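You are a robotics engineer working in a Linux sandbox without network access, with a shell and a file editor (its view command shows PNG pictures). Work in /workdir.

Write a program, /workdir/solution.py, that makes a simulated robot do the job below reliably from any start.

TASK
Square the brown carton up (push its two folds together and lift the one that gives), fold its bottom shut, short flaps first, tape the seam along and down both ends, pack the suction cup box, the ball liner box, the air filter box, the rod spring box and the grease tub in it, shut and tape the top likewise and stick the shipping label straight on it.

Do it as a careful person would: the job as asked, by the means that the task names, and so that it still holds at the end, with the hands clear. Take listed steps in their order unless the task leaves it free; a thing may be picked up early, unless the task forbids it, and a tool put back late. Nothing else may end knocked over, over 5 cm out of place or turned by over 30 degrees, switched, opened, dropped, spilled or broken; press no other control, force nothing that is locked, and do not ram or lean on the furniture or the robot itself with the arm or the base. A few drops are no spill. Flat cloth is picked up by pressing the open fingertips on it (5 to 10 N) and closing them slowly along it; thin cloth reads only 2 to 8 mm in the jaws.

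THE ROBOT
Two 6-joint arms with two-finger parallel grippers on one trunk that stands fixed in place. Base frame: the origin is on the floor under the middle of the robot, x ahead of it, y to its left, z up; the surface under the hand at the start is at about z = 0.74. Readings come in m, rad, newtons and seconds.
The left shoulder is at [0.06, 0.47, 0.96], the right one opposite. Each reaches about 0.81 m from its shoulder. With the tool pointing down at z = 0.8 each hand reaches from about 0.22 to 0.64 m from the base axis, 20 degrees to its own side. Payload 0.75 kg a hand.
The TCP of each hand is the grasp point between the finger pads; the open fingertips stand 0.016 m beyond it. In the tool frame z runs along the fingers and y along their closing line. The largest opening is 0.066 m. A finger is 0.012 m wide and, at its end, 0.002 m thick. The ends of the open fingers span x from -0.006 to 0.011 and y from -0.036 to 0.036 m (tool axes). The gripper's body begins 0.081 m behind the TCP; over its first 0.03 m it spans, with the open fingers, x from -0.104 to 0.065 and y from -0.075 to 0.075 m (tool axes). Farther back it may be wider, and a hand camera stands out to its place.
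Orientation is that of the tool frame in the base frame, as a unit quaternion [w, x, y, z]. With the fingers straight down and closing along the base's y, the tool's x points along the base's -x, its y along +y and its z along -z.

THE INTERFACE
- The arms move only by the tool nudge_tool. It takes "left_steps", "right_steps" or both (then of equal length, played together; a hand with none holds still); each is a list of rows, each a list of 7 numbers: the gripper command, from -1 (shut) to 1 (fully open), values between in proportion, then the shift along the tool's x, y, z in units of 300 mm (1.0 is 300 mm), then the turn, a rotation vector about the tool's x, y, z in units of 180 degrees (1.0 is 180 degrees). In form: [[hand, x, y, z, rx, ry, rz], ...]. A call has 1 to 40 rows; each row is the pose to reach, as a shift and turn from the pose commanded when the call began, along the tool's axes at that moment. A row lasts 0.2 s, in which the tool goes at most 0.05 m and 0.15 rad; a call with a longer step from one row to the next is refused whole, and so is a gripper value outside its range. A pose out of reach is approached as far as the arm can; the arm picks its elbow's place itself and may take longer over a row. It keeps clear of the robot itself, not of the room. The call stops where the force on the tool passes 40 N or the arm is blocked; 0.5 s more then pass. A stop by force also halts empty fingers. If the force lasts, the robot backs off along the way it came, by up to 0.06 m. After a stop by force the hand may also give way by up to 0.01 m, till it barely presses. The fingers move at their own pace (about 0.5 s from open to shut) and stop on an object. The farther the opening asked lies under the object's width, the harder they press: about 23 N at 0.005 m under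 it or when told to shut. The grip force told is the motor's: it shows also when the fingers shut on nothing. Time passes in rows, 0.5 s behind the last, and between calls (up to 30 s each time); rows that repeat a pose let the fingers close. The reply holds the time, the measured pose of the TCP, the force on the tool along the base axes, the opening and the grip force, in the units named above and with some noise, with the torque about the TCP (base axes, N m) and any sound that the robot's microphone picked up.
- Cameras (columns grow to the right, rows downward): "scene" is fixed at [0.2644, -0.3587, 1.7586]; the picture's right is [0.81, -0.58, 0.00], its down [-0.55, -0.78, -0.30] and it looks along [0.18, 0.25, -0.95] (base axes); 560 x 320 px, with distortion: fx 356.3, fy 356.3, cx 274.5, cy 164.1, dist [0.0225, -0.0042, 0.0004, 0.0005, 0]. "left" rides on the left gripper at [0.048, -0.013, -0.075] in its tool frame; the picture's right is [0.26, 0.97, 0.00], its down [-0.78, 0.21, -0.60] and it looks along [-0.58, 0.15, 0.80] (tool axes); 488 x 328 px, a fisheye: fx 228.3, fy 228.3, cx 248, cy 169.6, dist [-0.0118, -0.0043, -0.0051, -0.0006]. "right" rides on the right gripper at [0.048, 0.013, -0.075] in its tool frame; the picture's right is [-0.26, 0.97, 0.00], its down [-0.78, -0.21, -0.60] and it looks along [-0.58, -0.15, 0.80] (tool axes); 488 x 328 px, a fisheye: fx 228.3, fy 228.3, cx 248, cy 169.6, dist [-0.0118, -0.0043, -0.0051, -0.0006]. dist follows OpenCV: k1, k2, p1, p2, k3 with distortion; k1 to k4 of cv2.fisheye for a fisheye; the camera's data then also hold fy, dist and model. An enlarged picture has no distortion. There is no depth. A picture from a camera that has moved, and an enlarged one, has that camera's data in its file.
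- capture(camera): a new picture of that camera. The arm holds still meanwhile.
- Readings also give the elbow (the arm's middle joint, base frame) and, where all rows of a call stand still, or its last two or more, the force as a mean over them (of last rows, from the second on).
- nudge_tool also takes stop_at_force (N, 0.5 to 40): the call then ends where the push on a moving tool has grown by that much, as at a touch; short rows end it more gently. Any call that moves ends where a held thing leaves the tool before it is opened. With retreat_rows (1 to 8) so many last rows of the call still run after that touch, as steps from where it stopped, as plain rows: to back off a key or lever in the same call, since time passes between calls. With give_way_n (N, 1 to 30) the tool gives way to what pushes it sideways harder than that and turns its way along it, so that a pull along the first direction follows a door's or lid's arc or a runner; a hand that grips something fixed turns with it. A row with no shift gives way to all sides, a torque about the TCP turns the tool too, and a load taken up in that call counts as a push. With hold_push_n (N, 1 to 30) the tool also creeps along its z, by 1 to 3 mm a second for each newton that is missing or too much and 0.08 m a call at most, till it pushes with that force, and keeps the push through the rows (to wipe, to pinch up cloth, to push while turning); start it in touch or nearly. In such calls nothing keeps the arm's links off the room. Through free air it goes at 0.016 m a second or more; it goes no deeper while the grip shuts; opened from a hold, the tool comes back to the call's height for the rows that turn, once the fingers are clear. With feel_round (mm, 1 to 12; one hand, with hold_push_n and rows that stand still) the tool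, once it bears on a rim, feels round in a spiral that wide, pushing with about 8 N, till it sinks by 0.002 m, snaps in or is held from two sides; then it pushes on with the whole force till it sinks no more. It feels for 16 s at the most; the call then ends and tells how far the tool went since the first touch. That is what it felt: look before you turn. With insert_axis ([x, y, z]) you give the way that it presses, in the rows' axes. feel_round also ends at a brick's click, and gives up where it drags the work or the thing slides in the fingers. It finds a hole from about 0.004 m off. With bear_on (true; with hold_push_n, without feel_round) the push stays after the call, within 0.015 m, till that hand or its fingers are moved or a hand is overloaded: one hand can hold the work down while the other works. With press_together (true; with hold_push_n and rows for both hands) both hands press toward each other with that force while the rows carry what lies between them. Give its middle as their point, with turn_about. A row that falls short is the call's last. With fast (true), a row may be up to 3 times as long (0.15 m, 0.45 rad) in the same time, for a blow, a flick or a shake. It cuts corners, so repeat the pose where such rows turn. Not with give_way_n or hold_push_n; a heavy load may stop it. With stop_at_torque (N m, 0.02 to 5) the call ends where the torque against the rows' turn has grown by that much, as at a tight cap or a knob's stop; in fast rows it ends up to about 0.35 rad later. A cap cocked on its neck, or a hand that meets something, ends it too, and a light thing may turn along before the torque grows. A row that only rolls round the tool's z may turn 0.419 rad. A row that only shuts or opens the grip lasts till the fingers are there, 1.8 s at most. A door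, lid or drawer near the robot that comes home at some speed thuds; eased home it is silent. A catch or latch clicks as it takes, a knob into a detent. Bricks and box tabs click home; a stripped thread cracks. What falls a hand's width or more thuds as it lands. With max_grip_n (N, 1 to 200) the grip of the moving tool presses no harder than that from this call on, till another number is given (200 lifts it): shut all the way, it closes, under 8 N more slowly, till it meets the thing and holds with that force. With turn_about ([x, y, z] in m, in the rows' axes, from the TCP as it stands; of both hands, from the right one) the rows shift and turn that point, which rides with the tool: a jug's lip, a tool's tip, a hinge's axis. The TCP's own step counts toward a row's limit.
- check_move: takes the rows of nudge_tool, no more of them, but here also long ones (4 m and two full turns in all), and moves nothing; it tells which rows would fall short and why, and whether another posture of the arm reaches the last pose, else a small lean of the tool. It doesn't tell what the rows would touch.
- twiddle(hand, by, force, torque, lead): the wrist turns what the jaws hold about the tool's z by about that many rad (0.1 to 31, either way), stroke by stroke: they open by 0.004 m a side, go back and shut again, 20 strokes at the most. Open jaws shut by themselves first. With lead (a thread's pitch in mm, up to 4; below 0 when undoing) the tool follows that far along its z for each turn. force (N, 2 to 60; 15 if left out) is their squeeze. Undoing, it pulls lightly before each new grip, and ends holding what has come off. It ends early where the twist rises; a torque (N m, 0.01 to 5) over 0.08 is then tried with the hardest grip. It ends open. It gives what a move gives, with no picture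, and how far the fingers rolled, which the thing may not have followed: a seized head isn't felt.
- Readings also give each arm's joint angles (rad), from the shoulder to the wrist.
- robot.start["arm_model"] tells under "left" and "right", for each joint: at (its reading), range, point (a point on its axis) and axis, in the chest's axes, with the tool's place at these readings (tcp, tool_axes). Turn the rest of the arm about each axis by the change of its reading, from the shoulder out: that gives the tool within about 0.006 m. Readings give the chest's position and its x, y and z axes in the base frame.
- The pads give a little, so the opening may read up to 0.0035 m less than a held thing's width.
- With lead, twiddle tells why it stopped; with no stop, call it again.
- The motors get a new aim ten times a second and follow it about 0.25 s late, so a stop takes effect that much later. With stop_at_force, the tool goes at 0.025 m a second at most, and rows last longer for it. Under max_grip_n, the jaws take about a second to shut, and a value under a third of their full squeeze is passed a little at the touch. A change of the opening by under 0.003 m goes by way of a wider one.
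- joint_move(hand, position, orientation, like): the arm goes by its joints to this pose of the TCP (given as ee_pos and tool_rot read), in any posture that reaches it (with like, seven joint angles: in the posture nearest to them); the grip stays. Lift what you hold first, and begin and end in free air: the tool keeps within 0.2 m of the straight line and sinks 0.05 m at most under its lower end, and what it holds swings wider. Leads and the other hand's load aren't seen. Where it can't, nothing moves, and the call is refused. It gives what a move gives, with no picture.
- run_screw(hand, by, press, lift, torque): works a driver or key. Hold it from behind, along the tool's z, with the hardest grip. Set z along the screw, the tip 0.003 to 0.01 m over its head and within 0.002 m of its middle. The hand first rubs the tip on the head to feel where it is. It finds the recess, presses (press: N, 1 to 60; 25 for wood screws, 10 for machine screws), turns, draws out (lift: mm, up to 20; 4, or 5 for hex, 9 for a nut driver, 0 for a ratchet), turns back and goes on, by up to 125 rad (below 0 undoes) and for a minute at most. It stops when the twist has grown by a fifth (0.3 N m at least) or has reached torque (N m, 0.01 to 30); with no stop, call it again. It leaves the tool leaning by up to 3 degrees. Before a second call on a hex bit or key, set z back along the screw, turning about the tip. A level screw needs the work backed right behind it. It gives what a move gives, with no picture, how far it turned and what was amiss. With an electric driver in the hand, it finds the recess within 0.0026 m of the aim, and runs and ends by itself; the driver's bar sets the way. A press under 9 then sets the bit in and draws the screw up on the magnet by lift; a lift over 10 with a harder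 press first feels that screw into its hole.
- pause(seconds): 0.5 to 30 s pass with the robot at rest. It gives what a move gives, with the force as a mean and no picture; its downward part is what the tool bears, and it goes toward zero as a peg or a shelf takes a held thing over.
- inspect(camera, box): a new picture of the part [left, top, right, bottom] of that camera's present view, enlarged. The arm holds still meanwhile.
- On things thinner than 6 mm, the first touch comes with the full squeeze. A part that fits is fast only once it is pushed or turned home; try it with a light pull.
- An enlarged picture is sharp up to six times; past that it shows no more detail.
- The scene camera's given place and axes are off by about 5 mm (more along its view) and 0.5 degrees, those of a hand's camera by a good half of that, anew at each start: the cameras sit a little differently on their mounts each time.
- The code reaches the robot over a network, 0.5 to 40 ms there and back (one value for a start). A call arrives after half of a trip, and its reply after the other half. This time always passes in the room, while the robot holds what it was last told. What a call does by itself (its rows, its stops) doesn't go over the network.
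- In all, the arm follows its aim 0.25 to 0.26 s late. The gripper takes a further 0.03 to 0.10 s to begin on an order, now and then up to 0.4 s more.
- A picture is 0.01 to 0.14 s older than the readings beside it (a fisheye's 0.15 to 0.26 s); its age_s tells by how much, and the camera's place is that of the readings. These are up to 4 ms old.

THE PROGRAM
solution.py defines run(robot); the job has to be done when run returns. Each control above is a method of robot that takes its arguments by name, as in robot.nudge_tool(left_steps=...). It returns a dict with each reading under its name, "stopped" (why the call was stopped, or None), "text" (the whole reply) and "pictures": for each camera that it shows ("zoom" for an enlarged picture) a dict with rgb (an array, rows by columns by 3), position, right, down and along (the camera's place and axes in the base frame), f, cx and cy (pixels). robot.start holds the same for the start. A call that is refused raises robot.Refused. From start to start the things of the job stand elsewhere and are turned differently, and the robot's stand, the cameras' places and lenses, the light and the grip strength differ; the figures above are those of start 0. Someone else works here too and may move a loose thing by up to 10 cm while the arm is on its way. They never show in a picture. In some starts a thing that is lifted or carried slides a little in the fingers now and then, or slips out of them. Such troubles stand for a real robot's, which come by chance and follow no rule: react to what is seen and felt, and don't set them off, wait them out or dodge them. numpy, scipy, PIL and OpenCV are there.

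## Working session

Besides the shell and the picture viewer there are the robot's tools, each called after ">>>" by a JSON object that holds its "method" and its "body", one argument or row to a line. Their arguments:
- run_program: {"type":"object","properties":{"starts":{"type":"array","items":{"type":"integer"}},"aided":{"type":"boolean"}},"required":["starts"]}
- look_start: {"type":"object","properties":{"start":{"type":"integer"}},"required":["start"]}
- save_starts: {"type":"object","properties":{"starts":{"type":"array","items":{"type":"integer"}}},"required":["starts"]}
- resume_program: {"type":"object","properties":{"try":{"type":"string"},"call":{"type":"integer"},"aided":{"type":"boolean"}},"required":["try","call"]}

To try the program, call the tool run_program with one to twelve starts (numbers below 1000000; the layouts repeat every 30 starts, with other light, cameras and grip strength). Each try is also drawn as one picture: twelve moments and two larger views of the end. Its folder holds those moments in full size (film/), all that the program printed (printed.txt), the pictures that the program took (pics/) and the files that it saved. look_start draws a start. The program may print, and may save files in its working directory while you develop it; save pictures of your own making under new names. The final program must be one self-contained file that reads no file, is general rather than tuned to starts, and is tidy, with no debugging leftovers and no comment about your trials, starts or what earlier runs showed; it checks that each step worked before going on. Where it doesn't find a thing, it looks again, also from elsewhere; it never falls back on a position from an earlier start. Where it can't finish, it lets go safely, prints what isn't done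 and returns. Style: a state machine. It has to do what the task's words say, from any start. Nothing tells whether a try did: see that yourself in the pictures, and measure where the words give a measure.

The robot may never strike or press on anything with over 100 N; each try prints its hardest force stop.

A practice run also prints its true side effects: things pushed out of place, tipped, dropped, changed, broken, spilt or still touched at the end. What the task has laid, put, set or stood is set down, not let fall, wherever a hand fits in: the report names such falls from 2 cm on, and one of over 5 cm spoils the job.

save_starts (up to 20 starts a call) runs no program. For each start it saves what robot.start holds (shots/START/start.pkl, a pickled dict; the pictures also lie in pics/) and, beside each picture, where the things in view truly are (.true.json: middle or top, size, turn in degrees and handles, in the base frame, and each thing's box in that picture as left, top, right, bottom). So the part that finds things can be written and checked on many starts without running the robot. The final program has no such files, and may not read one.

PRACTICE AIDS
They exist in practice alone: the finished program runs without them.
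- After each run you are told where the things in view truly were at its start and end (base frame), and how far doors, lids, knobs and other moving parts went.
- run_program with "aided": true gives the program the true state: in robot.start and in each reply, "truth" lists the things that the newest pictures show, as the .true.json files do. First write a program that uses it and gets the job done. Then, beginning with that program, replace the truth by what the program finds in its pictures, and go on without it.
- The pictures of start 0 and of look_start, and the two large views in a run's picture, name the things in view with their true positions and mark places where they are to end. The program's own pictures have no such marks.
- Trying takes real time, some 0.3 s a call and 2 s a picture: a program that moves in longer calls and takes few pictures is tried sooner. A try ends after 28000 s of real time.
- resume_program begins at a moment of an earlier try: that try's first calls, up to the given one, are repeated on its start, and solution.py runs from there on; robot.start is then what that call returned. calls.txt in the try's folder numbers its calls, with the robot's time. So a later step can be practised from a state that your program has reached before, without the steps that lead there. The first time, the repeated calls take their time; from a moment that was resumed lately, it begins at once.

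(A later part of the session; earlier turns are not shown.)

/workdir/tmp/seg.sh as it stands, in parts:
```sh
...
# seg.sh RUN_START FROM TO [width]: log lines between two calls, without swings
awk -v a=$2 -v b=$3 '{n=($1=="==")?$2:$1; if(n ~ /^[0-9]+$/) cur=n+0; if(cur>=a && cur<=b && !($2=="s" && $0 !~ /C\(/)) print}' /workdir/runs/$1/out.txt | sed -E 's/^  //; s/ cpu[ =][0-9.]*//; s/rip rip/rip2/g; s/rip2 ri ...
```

```bash
cd /workdir; awk '/ take_gun /{f=1} f' runs/080_start37/out.txt | grep -v " s [LR] " | sed 's/F([^)]*)//g; s/{.name.*//' | cut -c1-140 | head -100; grep -B3 "short flap did not" runs/080_start37/out.txt | cut -c1-170
```

```text
== 277 take_gun t=403 cpu=36
  278 SEE tape gun (479 -457 772) yaw 14.4 q 0.00 cpu 0.1
  280 m R (413 -501 800) lag(-1 0 2)  w55 
  281 HAND tape gun (4 -10)
  282 m R (410 -500 796) lag(-3 1 -3)  w55 
  283 m R (417 -506 752) lag(0 2 -2)  w55 
  284 m R (413 -507 751) lag(-3 1 -2)  w55 
  285 m R (413 -507 751) lag(-3 0 -3)  w22 
  287 m R (528 -482 906) lag(-5 -5 -6)  w22 >> GUN(555 -451 892)28/42
  288 m R (529 -481 998) lag(-4 -4 -9)  w22 >> GUN(558 -449 989)24/33
== 289 seat_gun t=419 cpu=37
  290 m R (376 -374 992) lag(0 -0 -2)  w22 >> GUN(417 -399 996)-15/92
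  291 m R (375 -374 992) lag(0 -0 -3)  w22 
  SEAT Seat(droop=53.25, along=-0.20775000000000002, across=-0.008749999999999999) 
== 292 tape t=426 cpu=38
  293 SEE carton (393 -154) yaw 145 skew -3 flaps [90. 90. 90. 90.] ERR (1 1) 1.2 true lb90 fb89 lw88 bb90 bw92 lt-0 ft4 q 0.38 cpu 0.8
  WAY (0, 55)
  295 m R (377 -292 1384) lag(7 0 -10)  w22 >> GUN(407 -313 1355)5/114
  296 m R (517 -224 1163) lag(-0 -3 -7)  w22 >> GUN(534 -252 1129)-39/89
  297 m R (519 -222 1167) lag(1 -1 -3)  w22 >> GUN(536 -250 1133)-36/90
  298 m R (556 -246 1064) lag(2 0 0)  w22 >> GUN(567 -268 1024)26/91
  299 m R (531 -224 1062) lag(0 5 -1)  w22 rip >> GUN(544 -248 1024)-32/90
  300 m R (500 -194 1120) lag(-13 23 2)  w22 rip rip rip >> GUN(516 -218 1082)-23/91
  301 m R (484 -197 1120) lag(3 -2 -5)  w22 >> GUN(502 -225 1085)-37/90
  302 m R (421 -152 1120) lag(2 0 -4)  w22 >> GUN(441 -181 1086)-37/90
  303 m L (368 16 980) lag(2 -0 -2)  w66 >> C(394 -151 916)144 bt2
  306 m L (422 -113 948) lag(-0 -0 3)  w0 
  307 m L (425 -118 929) lag(3 -5 29)  w0 >> rt0
  309 m R (213 -11 1086) lag(-4 1 -7)  w22 snap rip >> GUN(245 -45 1070)-36/89
  310 m R (121 56 981) lag(-0 1 1)  w22 snap >> GUN(156 21 994)-35/90
  311 m R (151 34 977) lag(-6 4 -4)  w22 rip >> GUN(186 -1 989)-35/90
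  312 m R (153 33 930) lag(-4 2 1)  w22 rip >> C(396 -154 916)145 GUN(187 -2 943)-35/90
  313 m R (155 31 1120) lag(-4 2 -4)  w22 snap >> GUN(191 -5 1111)-35/89
  314 m R (360 -111 1233) lag(-2 1 -1)  w22 >> GUN(384 -143 1203)-34/90
  315 m L (424 -113 994) lag(2 -0 -5)  w0 
  ROLL rrrrsrsrrs
  316 m R (310 -202 1360) lag(-1 -2 2)  w22 >> GUN(339 -226 1327)1/107
  318 m R (514 -480 1034) lag(1 0 1)  w22 >> GUN(552 -450 1019)19/32
  319 m R (519 -479 964) lag(0 1 -1)  w22 >> GUN(554 -450 943)21/40
  320 m R (424 -506 758) lag(8 1 4)  w22 >> GUN(470 -479 771)15/1
  321 m R (423 -507 757) lag(7 0 4)  w50 
  322 m R (422 -508 879) lag(6 -1 5)  w50 
== 322 check_tape t=527 cpu=41
  323 SEE carton (394 -152) yaw 145 skew -2 flaps [90. 90. 90. 90.] ERR (-2 2) 0.1 true bb90 lb90 fb89 rb90 bw92 lw88 bt1 q 0.55 cpu 0.6
  TAPE [ 1  1  1  9 55  1  1]
  327 m L (270 -40 984) lag(-0 -2 1)  w66 
  TAPE [71 69]
  332 m R (501 -275 982) lag(-0 -2 0)  w66 
  TAPE [42 41]
check_tape: tape is missing along the seam of the bottom
  334 m L (270 -40 983) lag(-0 -2 1)  w66 
  335 m L (264 -24 1078) lag(2 1 -1)  w66 
  337 m R (501 -274 983) lag(0 -0 1)  w66 
  338 m R (502 -287 1079) lag(-1 1 -0)  w66 >> TEAL(437 405 771)-89/0
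== 339 fold_left t=550 cpu=42
  340 SEE carton (400 -157) yaw 145 skew -7 flaps [90. 90. 53. 53.] ERR (4 -3) -0.2 true fb89 rb90 rw88 bb90 q 0.38 cpu 0.6
  342 m R (425 -175 986) lag(0 0 2)  w66 
  343 m R (428 -172 924) lag(3 3 18)  w66 >> C(398 -150 916)145
== 343 hold_flaps t=557 cpu=43
  344 SEE carton (401 -153) yaw 145 skew -4 flaps [90. 90. 90. 90.] ERR (3 -3) 0.2 true rb90 bb90 fb89 rw88 bw92 lb90 lw88 rt0 q 0.49 cpu 0.
  346 m L (341 -114 945) lag(-2 -2 3)  w66 
  347 m L (342 -117 928) lag(-1 -4 25)  w66 
  WAY (0, 55)
  348 m R (368 -250 1025) lag(-0 2 1)  w66 >> C(396 -153 916)145 ft0
== 348 take_gun t=566 cpu=43
  349 SEE tape gun (497 -450 772) yaw 18.2 q 0.00 cpu 0.1
  351 m R (435 -499 799) lag(1 -0 1)  w55 
  352 HAND tape gun (4 -10)
  353 m R (434 -499 798) lag(-1 -0 -1)  w55 
  354 m R (435 -504 752) lag(-2 1 -2)  w55 
  355 m R (433 -504 751) lag(-4 1 -2)  w55 
  356 m R (433 -504 751) lag(-3 1 -2)  w22 
  358 m R (548 -468 908) lag(-3 -2 -4)  w22 >> GUN(572 -436 894)33/42
  359 m R (551 -468 1000) lag(0 -3 -10)  w22 >> GUN(577 -436 990)29/34
== 360 seat_gun t=582 cpu=44
  361 m R (376 -374 993) lag(1 -0 -2)  w22 >> GUN(414 -404 997)-17/91
  362 m R (376 -375 992) lag(1 -1 -2)  w22 
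  SEAT Seat(droop=49.375, along=-0.20500000000000002, across=-0.009) 
== 363 tape t=589 cpu=44
  364 SEE carton (370 -164) yaw 131 skew -7 flaps [90. 90. 90. 90.] ERR (-26 -10) -13.8 true lb90 fb89 lw88 bb90 bw92 lt-0 ft1 q 0.36 cpu 0.
  WAY None
tape: the seam is out of reach
  365 m L (340 -120 928) lag(-3 -7 25)  w66 
  366 m L (325 -100 991) lag(1 -0 -4)  w66 >> C(390 -140 916)144
  368 m R (374 -373 1028) lag(-2 1 -7)  w22 >> GUN(411 -403 1032)-17/91 TEAL(435 412 750)-91/0
  ROLL 
  369 m R (533 -472 958) lag(-3 -1 -7)  w22 >> GUN(562 -443 944)25/42
  370 m R (439 -503 754) lag(2 1 1)  w22 >> GUN(474 -477 771)18/1
  371 m R (437 -504 753) lag(0 0 -0)  w50 
  372 m R (435 -506 874) lag(-1 -1 0)  w50 
  373 m R (436 -506 876) lag(-0 -1 2)  w62 
  374 m R (428 -506 973) lag(-2 1 0)  w62 
== 377 fold_left t=618 cpu=46
  378 SEE carton (395 -143) yaw 144 skew -8 flaps [90. 90. 53. 53.] ERR (5 -3) 0.4 true fb89 rb90 ft-0 bb90 q 0.36 cpu 0.5
  380 m R (418 -160 984) lag(-1 0 -0)  w66 
  381 m R (422 -157 923) lag(3 4 17)  w66 >> C(393 -137 916)144 bt5
== 381 hold_flaps t=625 cpu=46
  382 SEE carton (392 -136) yaw 145 skew -1 flaps [90. 90. 90. 90.] ERR (-1 1) 0.7 true rb90 bb90 fb89 bw92 lb90 lw88 rt0 bt5 q 0.52 cpu 0.5
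  384 m L (333 -98 943) lag(-2 -2 1)  w66 
  385 m L (335 -100 927) lag(-0 -4 25)  w66 
  730 m L (365 -79 948) lag(2 2 -2) F(4 -9 -0) w0 | R (488 -216 947) lag(-1 0 -2) F(-0 1 -3) w0 
  732 s L (331 358 1035) lag(1 -1 2) F(4 -2 2) w0 
  733 SEE carton (415 -156) yaw 133 skew 2 flaps [  4.  68. -16. -16.] ERR (-4 3) 0.7 true rt69 ft-16 bt-4 rw88 lt67 bw92 rb90 fb89 q 0.46 cpu 1.1
fold_short: a short flap did not stay folded
```

```bash
cd /workdir; wc -l f/*.py; cat f/f_bench.py
```

```text
   142 f/a_geometry.py
   329 f/b_arms.py
   124 f/c_things.py
   445 f/d_vision.py
   412 f/e_moves.py
   415 f/f_bench.py
   602 f/g_job.py
   164 f/z_dev.py
  2633 total


# ---------------------------------------------------------------- the bench: what is where, and how to look and to get about

PARKS = {'left': [(0.33, 0.36, 1.05), (0.25, 0.62, 1.02), (0.47, 0.7, 0.98)],
         'right': [(0.33, -0.46, 1.08), (0.2, -0.47, 1.08), (0.17, -0.3, 1.05), (0.06, -0.27, 1.05), (0.06, -0.16, 1.05)]}


def outline_of(boxes):
    return np.vstack([skin(box, 0.06) for box in boxes])


class Bench:
    def __init__(self, robot):
        self.arms = Arms(robot)
        self.camera = np.eye(3), np.zeros(3)
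        self.view = Picture(robot.start['pictures']['scene'], *self.camera)
        self.near, self.left, self.room = fit_room(self.shown(robot.start['pictures']['scene']))
        self.goods, self.gun, self.label, self.tube, self.carton = {}, None, None, None, None
        self.in_hand, self.doubted, self.spoilt, self.chance = None, None, set(), np.random.default_rng(1)
        self.extra = [block((0.25, 0.75), (-0.66, 0.3), (TABLE, 0.82))]

    # ---- getting about

    def obstacles(self, but=None):
        boxes = self.room + self.extra + [box for good, box in self.goods.items() if good != but]
        if self.gun and but != 'gun':
            boxes += placed(GUN_BOXES, *self.gun)
        if self.label:
            boxes += placed([FEEDER], *self.label[:2]) + [self.label] * (but != 'label')
        if self.tube:
            boxes += self.tube.boxes()
        return boxes + (self.carton.bulk() if self.carton else [])

    def posture(self, hand, keys, bend=0):
        """The best posture from which the hand can follow the keys, with the wrist bent a given way if told, and its ease."""
        arm, found = self.arms[hand], []
        for q in arm.kin.postures(*keys[0][:2]):
            if q[4] * bend >= 0 and (way := arm.follow(keys, q)):
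                ease = min(map(arm.kin.ease, way))
                found.append((ease + 0.1 * (q[4] > 0), q, ease))
        return max(found, key=lambda item: item[0])[1:] if found else (None, -1)

    def reaches(self, strokes, bend=0, ease=0.0):
        return all(self.posture(hand, keys, bend)[1] > ease for hand in HANDS if (keys := keys_of(strokes, hand)))

    def first_in_reach(self, variants, bend=0):
        for strokes in variants:
            if self.reaches(strokes, bend):
                break
        return strokes

    def room_for(self, hand, strokes, obstacles, bend):
        """How freely a hand can do its part of the strokes; below zero where it cannot."""
        arm, keys = self.arms[hand], keys_of(strokes, hand)
        q, ease = self.posture(hand, keys, bend)
        if q is None:
            return -1
        return min(ease / 10, *(Solids(obstacles).gap(arm.points(q, keys[0][2])) for q in arm.follow(keys, q)))

    def go(self, hand, posture):
        arm = self.arms[hand]
        for q in self.arms.route(hand, posture, self.obstacles()):
            gently = arm.load and q[4] * arm.aim[4] > 0 and min(abs(q[4]), abs(arm.aim[4])) > 0.15
            (self.arms.glide if gently else self.arms.swing)(hand, q)

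    def approach(self, strokes, **bends):
        """Bring the named hands to where their strokes begin."""
        postures = {hand: self.posture(hand, keys_of(strokes, hand), bend)[0] for hand, bend in bends.items()}
        for hand, posture in postures.items():
            if posture is None:
                raise Trouble(f'the work is out of the {hand} hand\'s reach')
        for hand, posture in postures.items():
            other = OTHER[hand]
            if other in bends and Solids(self.arms[other].boxes()).gap(self.arms[hand].points(posture)) < 0.02:
                self.go(other, self.parks(other)[0])
            self.go(hand, posture)

    def play(self, strokes):
        for part in strokes:
            try:
                self.arms.move(part.speed, 0.5, part.hold, **part.ways)
            except Trouble:
                if not part.may_stop:
                    raise
            if part.check and not part.check[0](self.arms):
                raise Trouble(part.check[1])

    def perform(self, strokes, **bends):
        self.approach(strokes, **bends)
        self.play(strokes)

    def parks(self, hand):
        """Postures that keep an arm out of the way, the handiest first."""
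        arm, found = self.arms[hand], []
        for place in np.array(PARKS[hand]):
            back = (arm.kin.shoulder - place) * FLAT
            q = max(arm.kin.postures(place, leaning(back, 10, back)), key=lambda q: q[4])
            if not found or Solids(self.room).gap(arm.points(q)) > 0.025:
                found.append(q)
        return found

    def touch(self, hand, key):
        """Lower the hand through a key till the table stops it; the height of its lowest point there."""
        arm = self.arms[hand]
        self.arms.move(**{hand: raised(key, 0.018)}, hold=1)
        free, weight = arm.lag[2], arm.force[2]
        for depth in np.arange(0.001, 0.03, 0.004):
            height = arm.tip[2]
            self.arms.move(0.03, hold=1, **{hand: raised(key, -depth)})
            if (arm.lag[2] - free > 0.006 and height - arm.tip[2] < 0.0012) or arm.force[2] - weight > 11:
                return hand_points(*arm.pose, arm.width)[:, 2].min() + 0.0005
        raise Trouble('the table is not where it was thought to be')

    # ---- looking

    def shown(self, data, masked=True):
        return Picture(data, *self.camera, [box for hand in HANDS if masked for box in self.arms[hand].boxes()])

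    def enlarged(self, points, margin):
        """What the scene camera shows round these points."""
        uv, shape = self.view.project(points), V(1.75, 1)
        half = (np.ptp(uv, axis=0) / 2 + margin * self.view.focal / norm(points.mean(0) - self.view.eye)) / shape
        half = min(max(half.max(), 27), (self.view.size / shape).min() / 2) * shape
        middle = np.clip((uv.min(0) + uv.max(0)) / 2, half, self.view.size - half)
        box = np.r_[middle - half, middle + half].round().astype(int).tolist()
        return self.arms.robot.inspect(camera='scene', box=box)['pictures']['zoom']

    def hidden(self, hand, points, posture=None):
        return Solids(self.arms[hand].boxes(posture)).hide(points, self.view.eye, 0.01).mean()

    def look(self, points, margin=0.02, free=HANDS, allowed=0.03):
        """A picture of these points, with the free hands out of the way."""
        for hand in free:
            if (now := self.hidden(hand, points)) > allowed:
                share, n = min((max(self.hidden(hand, points, q), allowed), n) for n, q in enumerate(self.parks(hand)))
                if share < now:
                    self.go(hand, self.parks(hand)[n])
        return self.shown(self.enlarged(points, margin))

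    def seek(self, name, fit, boxes, free=HANDS, allowed=0.03, by_hand=False):
        """Find a thing where it was last, else with a wider and freer view, else anywhere on the table, else with a hand's camera."""
        points = outline_of(boxes)
        over = points.mean(0) * FLAT + UP * (points[:, 2].max() + 0.12)
        for attempt in range(2 if boxes[0] is WORK_AREA else 0, 3):
            if attempt == 2:
                points = outline_of([WORK_AREA])
            if (found := fit(self.look(points, (0.035, 0.12, 0.04)[attempt], free, 0 if attempt else allowed), attempt)) is not None:
                return found
        for hand in free if by_hand else ():
            toward = (self.arms[hand].kin.shoulder - over) * FLAT
            self.perform(eyeing(hand, over + unit(toward) * max(0.03, norm(toward) - 0.62), toward, 0.09), **{hand: 1})
            if (found := fit(self.view_from(hand), 2)) is not None:
                return found
        raise Trouble(f'the {name} is not to be seen')

    def find_good(self, good):
        self.goods[good] = self.seek(good.name, lambda picture, _: fit_good(picture, good), [self.goods.get(good, WORK_AREA)], by_hand=True)

    def find_goods(self):
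        picture = self.look(outline_of(list(self.goods.values()) or [block((0.28, 0.62), (self.left - 0.36, self.left), (TABLE, 0.78))]))
        for good in GOODS:
            if box := fit_good(picture, good):
                self.goods[good] = box
            else:
                self.find_good(good)

    def find_gun(self, free=HANDS):
        boxes = placed(GUN_BOXES, *self.gun) if self.gun else [WORK_AREA]
        self.gun = self.seek('tape gun', lambda picture, _: fit_gun(picture), boxes, free, by_hand=True)

    def find_label(self):
        self.label = self.seek('label', lambda picture, _: fit_label(picture), [self.label or WORK_AREA], by_hand=True)

    def find_flat(self):
        def fit(picture, attempt):
            if self.tube and not attempt:
                return fit_flat(picture, self.tube.middle, 0.03, self.tube.yaw + np.arange(-8, 9, 2))
            return fit_flat(picture, V(0.43, self.left - 0.45, 0), 0.16, range(-135, -44, 2))

        self.tube = self.seek('flat carton', fit, self.tube.boxes() if self.tube else [WORK_AREA])

    def find_tube(self):
        self.tube = self.seek('opened carton', lambda picture, _: fit_tube(picture, self.tube), self.tube.boxes(), allowed=0.1)

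    def find_carton(self, free=HANDS, **flaps):
        def fit(picture, attempt):
            return fit_carton(picture, self.carton, flaps, *((0.035, 14, 0.3), (0.09, 24, 0.2), (0.12, 36, 0.16))[attempt])

        self.carton = self.seek('carton', fit, self.carton.boxes(), free, 0.1)

    def view_from(self, hand):
        data = self.arms.robot.capture(camera=hand)['pictures'][hand]
        (p0, R0), (p1, R1) = self.arms[hand].read_pose, self.arms[hand].pose
        return Picture(data, R1 @ R0.T, p1 + R1 @ R0.T @ (data['position'] - p0) - data['position'])

    def correction(self, name, place, shift):
        """What to add to a thing's place, when a hand's camera shows it shifted by so much (None: not at all).

        A big shift means that it has been moved, unless the scene camera has found it in the same place twice.
        """
        confirmed = self.doubted is not None and norm(self.doubted - place) < 0.008
        self.doubted = None
        if shift is not None and norm(shift) < (0.03 if confirmed else 0.02):
            return shift * 0.65
        if not confirmed:
            self.doubted = place
            raise Trouble(f'the {name} has been moved')
        return np.zeros(3)

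    # ---- learning the errors of the camera and of the joints

    def showing_postures(self, hand, count=9):
        """Varied postures in which the scene camera sees both fingertips, in a short order."""
        arm, solids = self.arms[hand], Solids(self.obstacles())
        found, sideways = [], (-0.16, 0.18) if hand == 'left' else (-0.46, 0.04)
        for _ in range(4000):
            point = self.chance.uniform((0.3, sideways[0], 0.815), (0.6, sideways[1], 1.02))
            toward = heading(bearing(arm.kin.shoulder - point) + self.chance.uniform(-130, 130))
            p, R = tip_at(point, leaning(toward, self.chance.uniform(25, 95), toward) @ rotz(self.chance.uniform(-180, 180)))
            uv, sight = self.view.project(point), unit(self.view.eye - point) @ R
            ground = point + (point - self.view.eye) * (point[2] - TABLE) / (self.view.eye - point)[2]
            if (uv < 30).any() or (uv > self.view.size - 30).any() or abs(sight[1]) > 0.6 or sight[2] > 0.2 or \
                    ground[0] < self.near + 0.04:
                continue
            q = min(arm.kin.postures(p, R), key=lambda q: abs(q[3]), default=None)
            if q is None or arm.kin.ease(q) < 0.1 or solids.gap(arm.points(q)) < 0.03:
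                continue
            tips = point + np.array([V(0, s * 0.034, -z) for s in (1, -1) for z in (0, 0.02)]) @ R.T
            if not Solids(placed(PALM, p, R) + arm.boxes(q)[-2:]).hide(tips, self.view.eye, 0.012).any():
                found.append(q)
            if len(found) == 4 * count:
                break
        chosen, order = found[:1], [arm.aim]
        for _ in range(min(count, len(found)) - 1):
            chosen.append(max(found, key=lambda q: min(norm((q - other) * V(3, 3, 3, 1, 1, 0.3)) for other in chosen)))
        while chosen:
            chosen.sort(key=lambda q: -np.abs(q - order[-1]).max())
            order.append(chosen.pop())
        return order[1:]

    def touching_keys(self, hand):
        """Two free spots on the table, far apart, that the hand reaches."""
        kin, found = self.arms[hand].kin, []
        solids = Solids([box for box in self.obstacles() if box is not self.room[1]])
        for x, y in itertools.product(np.arange(self.near + 0.05, 0.68, 0.02), self.left - np.arange(0.03, 0.75, 0.02)):
            toward = (kin.shoulder - V(x, y, 0)) * FLAT
            if 0.3 < norm(toward) < 0.68 and (room := solids.gap(V(x, y, TABLE + 0.005)[None])) > 0.03:
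                key = tip_at(V(x, y, TABLE), leaning(toward, np.interp(norm(toward), (0.5, 0.68), (5, 40)), toward), 0)
                found.append((min(room, 0.06), key))
        found = [key for _, key in sorted(found, key=lambda item: -item[0])[:150]
                 if solids.gap(hand_points(*key)) > 0.022 and self.posture(hand, [raised(key, 0.1), raised(key, -0.02)], 1)[1] > 0.05]
        return found[:1] + sorted(found[1:], key=lambda key: -norm(key[0] - found[0][0]))[:1]

    def learn(self, shots, touches, reach):
        """Fit the errors to the fingertips in these pictures and to the touches; how well that fits."""
        sights = []
        for hand, angles, width, picture in shots:
            picture.place(*self.camera)
            pose = self.arms[hand].kin.pose(angles + self.arms[hand].offsets)
            sights.append((hand, angles, picture, find_fingers(picture, *pose, width, reach)))
        if reach < 0.005 and min(sum(len(sight[3]) for sight in sights if sight[0] == hand) for hand in HANDS) < 8:
            raise Trouble('too few fingertips were seen')
        errors, misfit = solve_errors(self.arms, sights, touches)
        self.camera = rmat(errors[:3]), errors[3:6]
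        self.view.place(*self.camera)
        for hand, offsets in zip(HANDS, errors[6:].reshape(2, 6)):
            arm = self.arms[hand]
            arm.aim, arm.offsets = arm.aim + offsets - arm.offsets, offsets
        return misfit

    # ---- handling the goods

    def grasps(self, hand, good, box, solids, options):
        """The options by which the hand can take a good from above, the best first, with their merits."""
        arm, found, lies_there = self.arms[hand], [], box is self.goods.get(good)
        for grasp in options:
            if lies_there and (hand, good, grasp) in self.spoilt:
                continue
            key = good_key(box, grasp)
            low, high = (max(arm.kin.postures(*raised(key, up)), key=lambda q: q[4], default=None) for up in (0, 0.07))
            if low is None or high is None or min(low[4], high[4]) < 0 or np.abs(low - high).max() > 0.9:
                continue
            if (ease := min(arm.kin.ease(low), arm.kin.ease(high))) > 0 and min(low[2], high[2]) > (0.5 if lies_there else 0.62):
                gap = min(solids.gap(arm.points(q, opening_for(good, grasp))) for q in (low, (low + high) / 2, high))
                if gap > 0.003:
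                    askew = abs(grasp.roll) + abs(wrap(grasp.turn, 90)) * (good != TUB)
                    found.append((50 * min(gap, 0.012) + ease - abs(grasp.lean) / 100 - askew / 30, grasp))
        return sorted(found, reverse=True)

    def take(self, hand, good, grasp):
        arm, box = self.arms[hand], self.goods[good]
        key = (*good_key(box, grasp), opening_for(good, grasp))
        self.approach([stroke(0, **{hand: [raised(key, 0.07), key]})], **{hand: 1})
        self.arms.move(**{hand: raised(key, 0.04)}, hold=1)
        seen = fit_good(self.view_from(hand), good)
        box = box._replace(centre=box.centre + self.correction(good.name, box.centre, seen and seen.centre - box.centre))
        key = good_key(box, grasp)
        self.arms.settle(hand)
        self.arms.move(0.05, hold=1, **{hand: [raised(key, 0.036), key]})
        if arm.lag[2] > 0.011:
            self.spoilt.add((hand, good, grasp))
            raise Trouble(f'a finger came down on the {good.name}')
        self.arms.grip(hand, 0)
        self.check_held(hand, good)
        p, R = arm.goal
        arm.load = [Box((box.centre - p) @ R, R.T @ box.axes @ rotz(wrap(grasp.turn, 90)), box.half)]
        self.in_hand = hand, good, grasp, self.goods.pop(good)
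        self.arms.move(0.1, **{hand: raised(key, 0.07)})
        self.check_held(hand, good)

    def check_held(self, hand, good):
        if abs(self.arms[hand].width + 0.002 - good.size[1] / 1000) > 0.006:
            self.arms[hand].load, self.in_hand = [], None
            raise Trouble(f'the {good.name} is not in the {hand} hand')

    def put(self, hand, good, key, height, opening):
        """Carry a good to a height over a key, set it down there and leave it."""
        self.approach([stroke(0, **{hand: [raised(key, height), key]})], **{hand: 1})
        self.check_held(hand, good)
        self.arms.move(**{hand: raised(key, min(height, 0.09))}, hold=1)
        self.arms.settle(hand)
        self.play([stroke(0.08, **{hand: raised(key, 0.02)}), stroke(0.03, 1, **{hand: key})])
        self.check_held(hand, good)
        if self.arms[hand].lag[2] > 0.015:
            raise Trouble(f'the {good.name} has come down on something')
        self.arms.grip(hand, opening, 3)
        self.arms[hand].load, self.in_hand = [], None
        self.arms.move(0.1, **{hand: raised(key, height)})

    def free_spots(self, good, solids):
        """Places on the table with room for a good, the roomiest first."""
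        spots = [(min(solids.gap(V(x, y, TABLE + 0.02)[None]), x - self.near + 0.014, 0.07), x, y)
                 for x in np.arange(self.near + 0.038, 0.68, 0.02) for y in self.left - np.arange(0.045, 0.72, 0.022)]
        return [(room, x, y) for room, x, y in sorted(spots, reverse=True) if room > good.size[0] / 2000 + 0.018]

    def plan_shift(self, good, hands, taken, merit):
        """A hand, a grasp and the best free place to move a good to, clear of the boxes that are taken; or None."""
        box, things = self.goods[good], self.obstacles(but=good)
        solids = Solids(things)
        spots = self.free_spots(good, Solids([thing for thing in things if thing is not self.room[1]] + taken))
        ways = sorted(((value, hand, grasp) for hand in hands
                       for value, grasp in self.grasps(hand, good, box, solids, any_grasp(good))), reverse=True)
        tried, found = set(), {}
        for _, hand, grasp in ways:
            if (hand, grasp.lean) in tried or found or len(tried) > 8:
                continue
            tried.add((hand, grasp.lean))
            for room, x, y in spots:
                reach = [norm((self.arms[name].kin.shoulder - V(x, y, 0)) * FLAT) for name in (hand, 'right')]
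                if reach[0] > 0.6 + 0.19 * sind(abs(grasp.lean)) or len(found) > 5 or (hands == ['left'] and reach[1] > 0.67):
                    continue
                for yaw in range(0, 360, 30):
                    goal = good_box(good, x, y, yaw)
                    if (way := self.grasps(hand, good, goal, solids, [grasp])) and (value := merit(good, goal)) is not None:
                        found.setdefault((x, y), []).append((min(value, way[0][0]) + 10 * room, (hand, grasp, goal)))
        return max(sum(found.values(), []), key=lambda item: item[0])[1] if found else None

    def free_up(self, good):
        """Push a good that is hemmed in or far off to where it is easier to take; whether there was a way."""
        box, things = self.goods[good], self.obstacles(but=good)
        solids, around = Solids(things), Solids([thing for thing in things if thing is not self.room[1]])

        def takes(way):
            moved = box._replace(centre=box.centre + way)
            return sum(len(self.grasps(hand, good, moved, solids, relay_grasps(good))) for hand in HANDS) / len(turns_of(good))

        rim, least, ways = skin(box, 0.012), takes(0) + 1, []
        for way in sorted((V(*step, 0) for step in grid(0.18, 0.018)), key=norm):
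            if len(ways) < 24 and box.centre[0] + way[0] > self.near + 0.05 and around.gap(rim + way) > 0.005 and \
                    min(around.gap(rim + way * share) for share in (0.2, 0.4, 0.6, 0.8)) > min(0.003, around.gap(rim)):
                ways += [way] * (takes(way) > least)
        ways.sort(key=lambda way: 30 * norm(way) - min(takes(way), least + 6))
        for way, lean, swing, hand, turn in itertools.product(ways, (15, 30, 45, 58), (0, 25, -25), HANDS, (0, 90, 180, 270)):
            toward = heading(bearing(self.arms[hand].kin.shoulder - box.centre) + swing)
            strokes = nudging(hand, box, leaning(toward, lean, toward) @ rotz(turn), way)
            if self.room_for(hand, strokes[:1], things + [box], 1) > 0.002 and self.room_for(hand, strokes, things, 1) > 0.002:
                self.arms.grip(hand, 0)
                self.perform(strokes, **{hand: 1})
                self.goods[good] = box._replace(centre=box.centre + way)
                return True
        return False

    def set_down(self, hand, good, grasp, goal):
        self.put(hand, good, raised(good_key(goal, grasp), -0.001), 0.07, opening_for(good, grasp))
        self.goods[good] = goal

    def shift(self, good, hand, grasp, goal):
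        self.take(hand, good, grasp)
        self.set_down(hand, good, grasp, goal)


def opening_for(good, grasp):
    return OPEN if grasp.turn % 90 else min(OPEN, good.size[1] / 1000 + 0.02)


def turns_of(good):
    return range(0, 360, 30 if good == TUB else 90 if good.size[0] == good.size[1] else 180)


def packing_grasps(good):
    return [Grasp(turn, good.slot[3], 0) for turn in turns_of(good)]


def relay_grasps(good):
    return [Grasp(turn, lean, roll) for turn in turns_of(good) for lean in (0, 15, -15, 30, -30, -42)
            for roll in ((0,) if good == TUB else (0, 12, -12))]


def any_grasp(good):
    """Also grasps that are askew, where the closing fingers have to turn a narrow box into line."""
    askew = [(0, roll) for roll in ((0,) if good == TUB else (0, 12, -12, 22, -22))]
    if good.size[1] < 45:
        askew += [(20, 14), (20, -14), (-20, 14), (-20, -14), (30, 0), (-30, 0)]
    return [Grasp(turn + twist, lean, roll) for turn in turns_of(good) for lean in (0, 15, -15, 30, -30, -44, -52) for twist, roll in askew]
```

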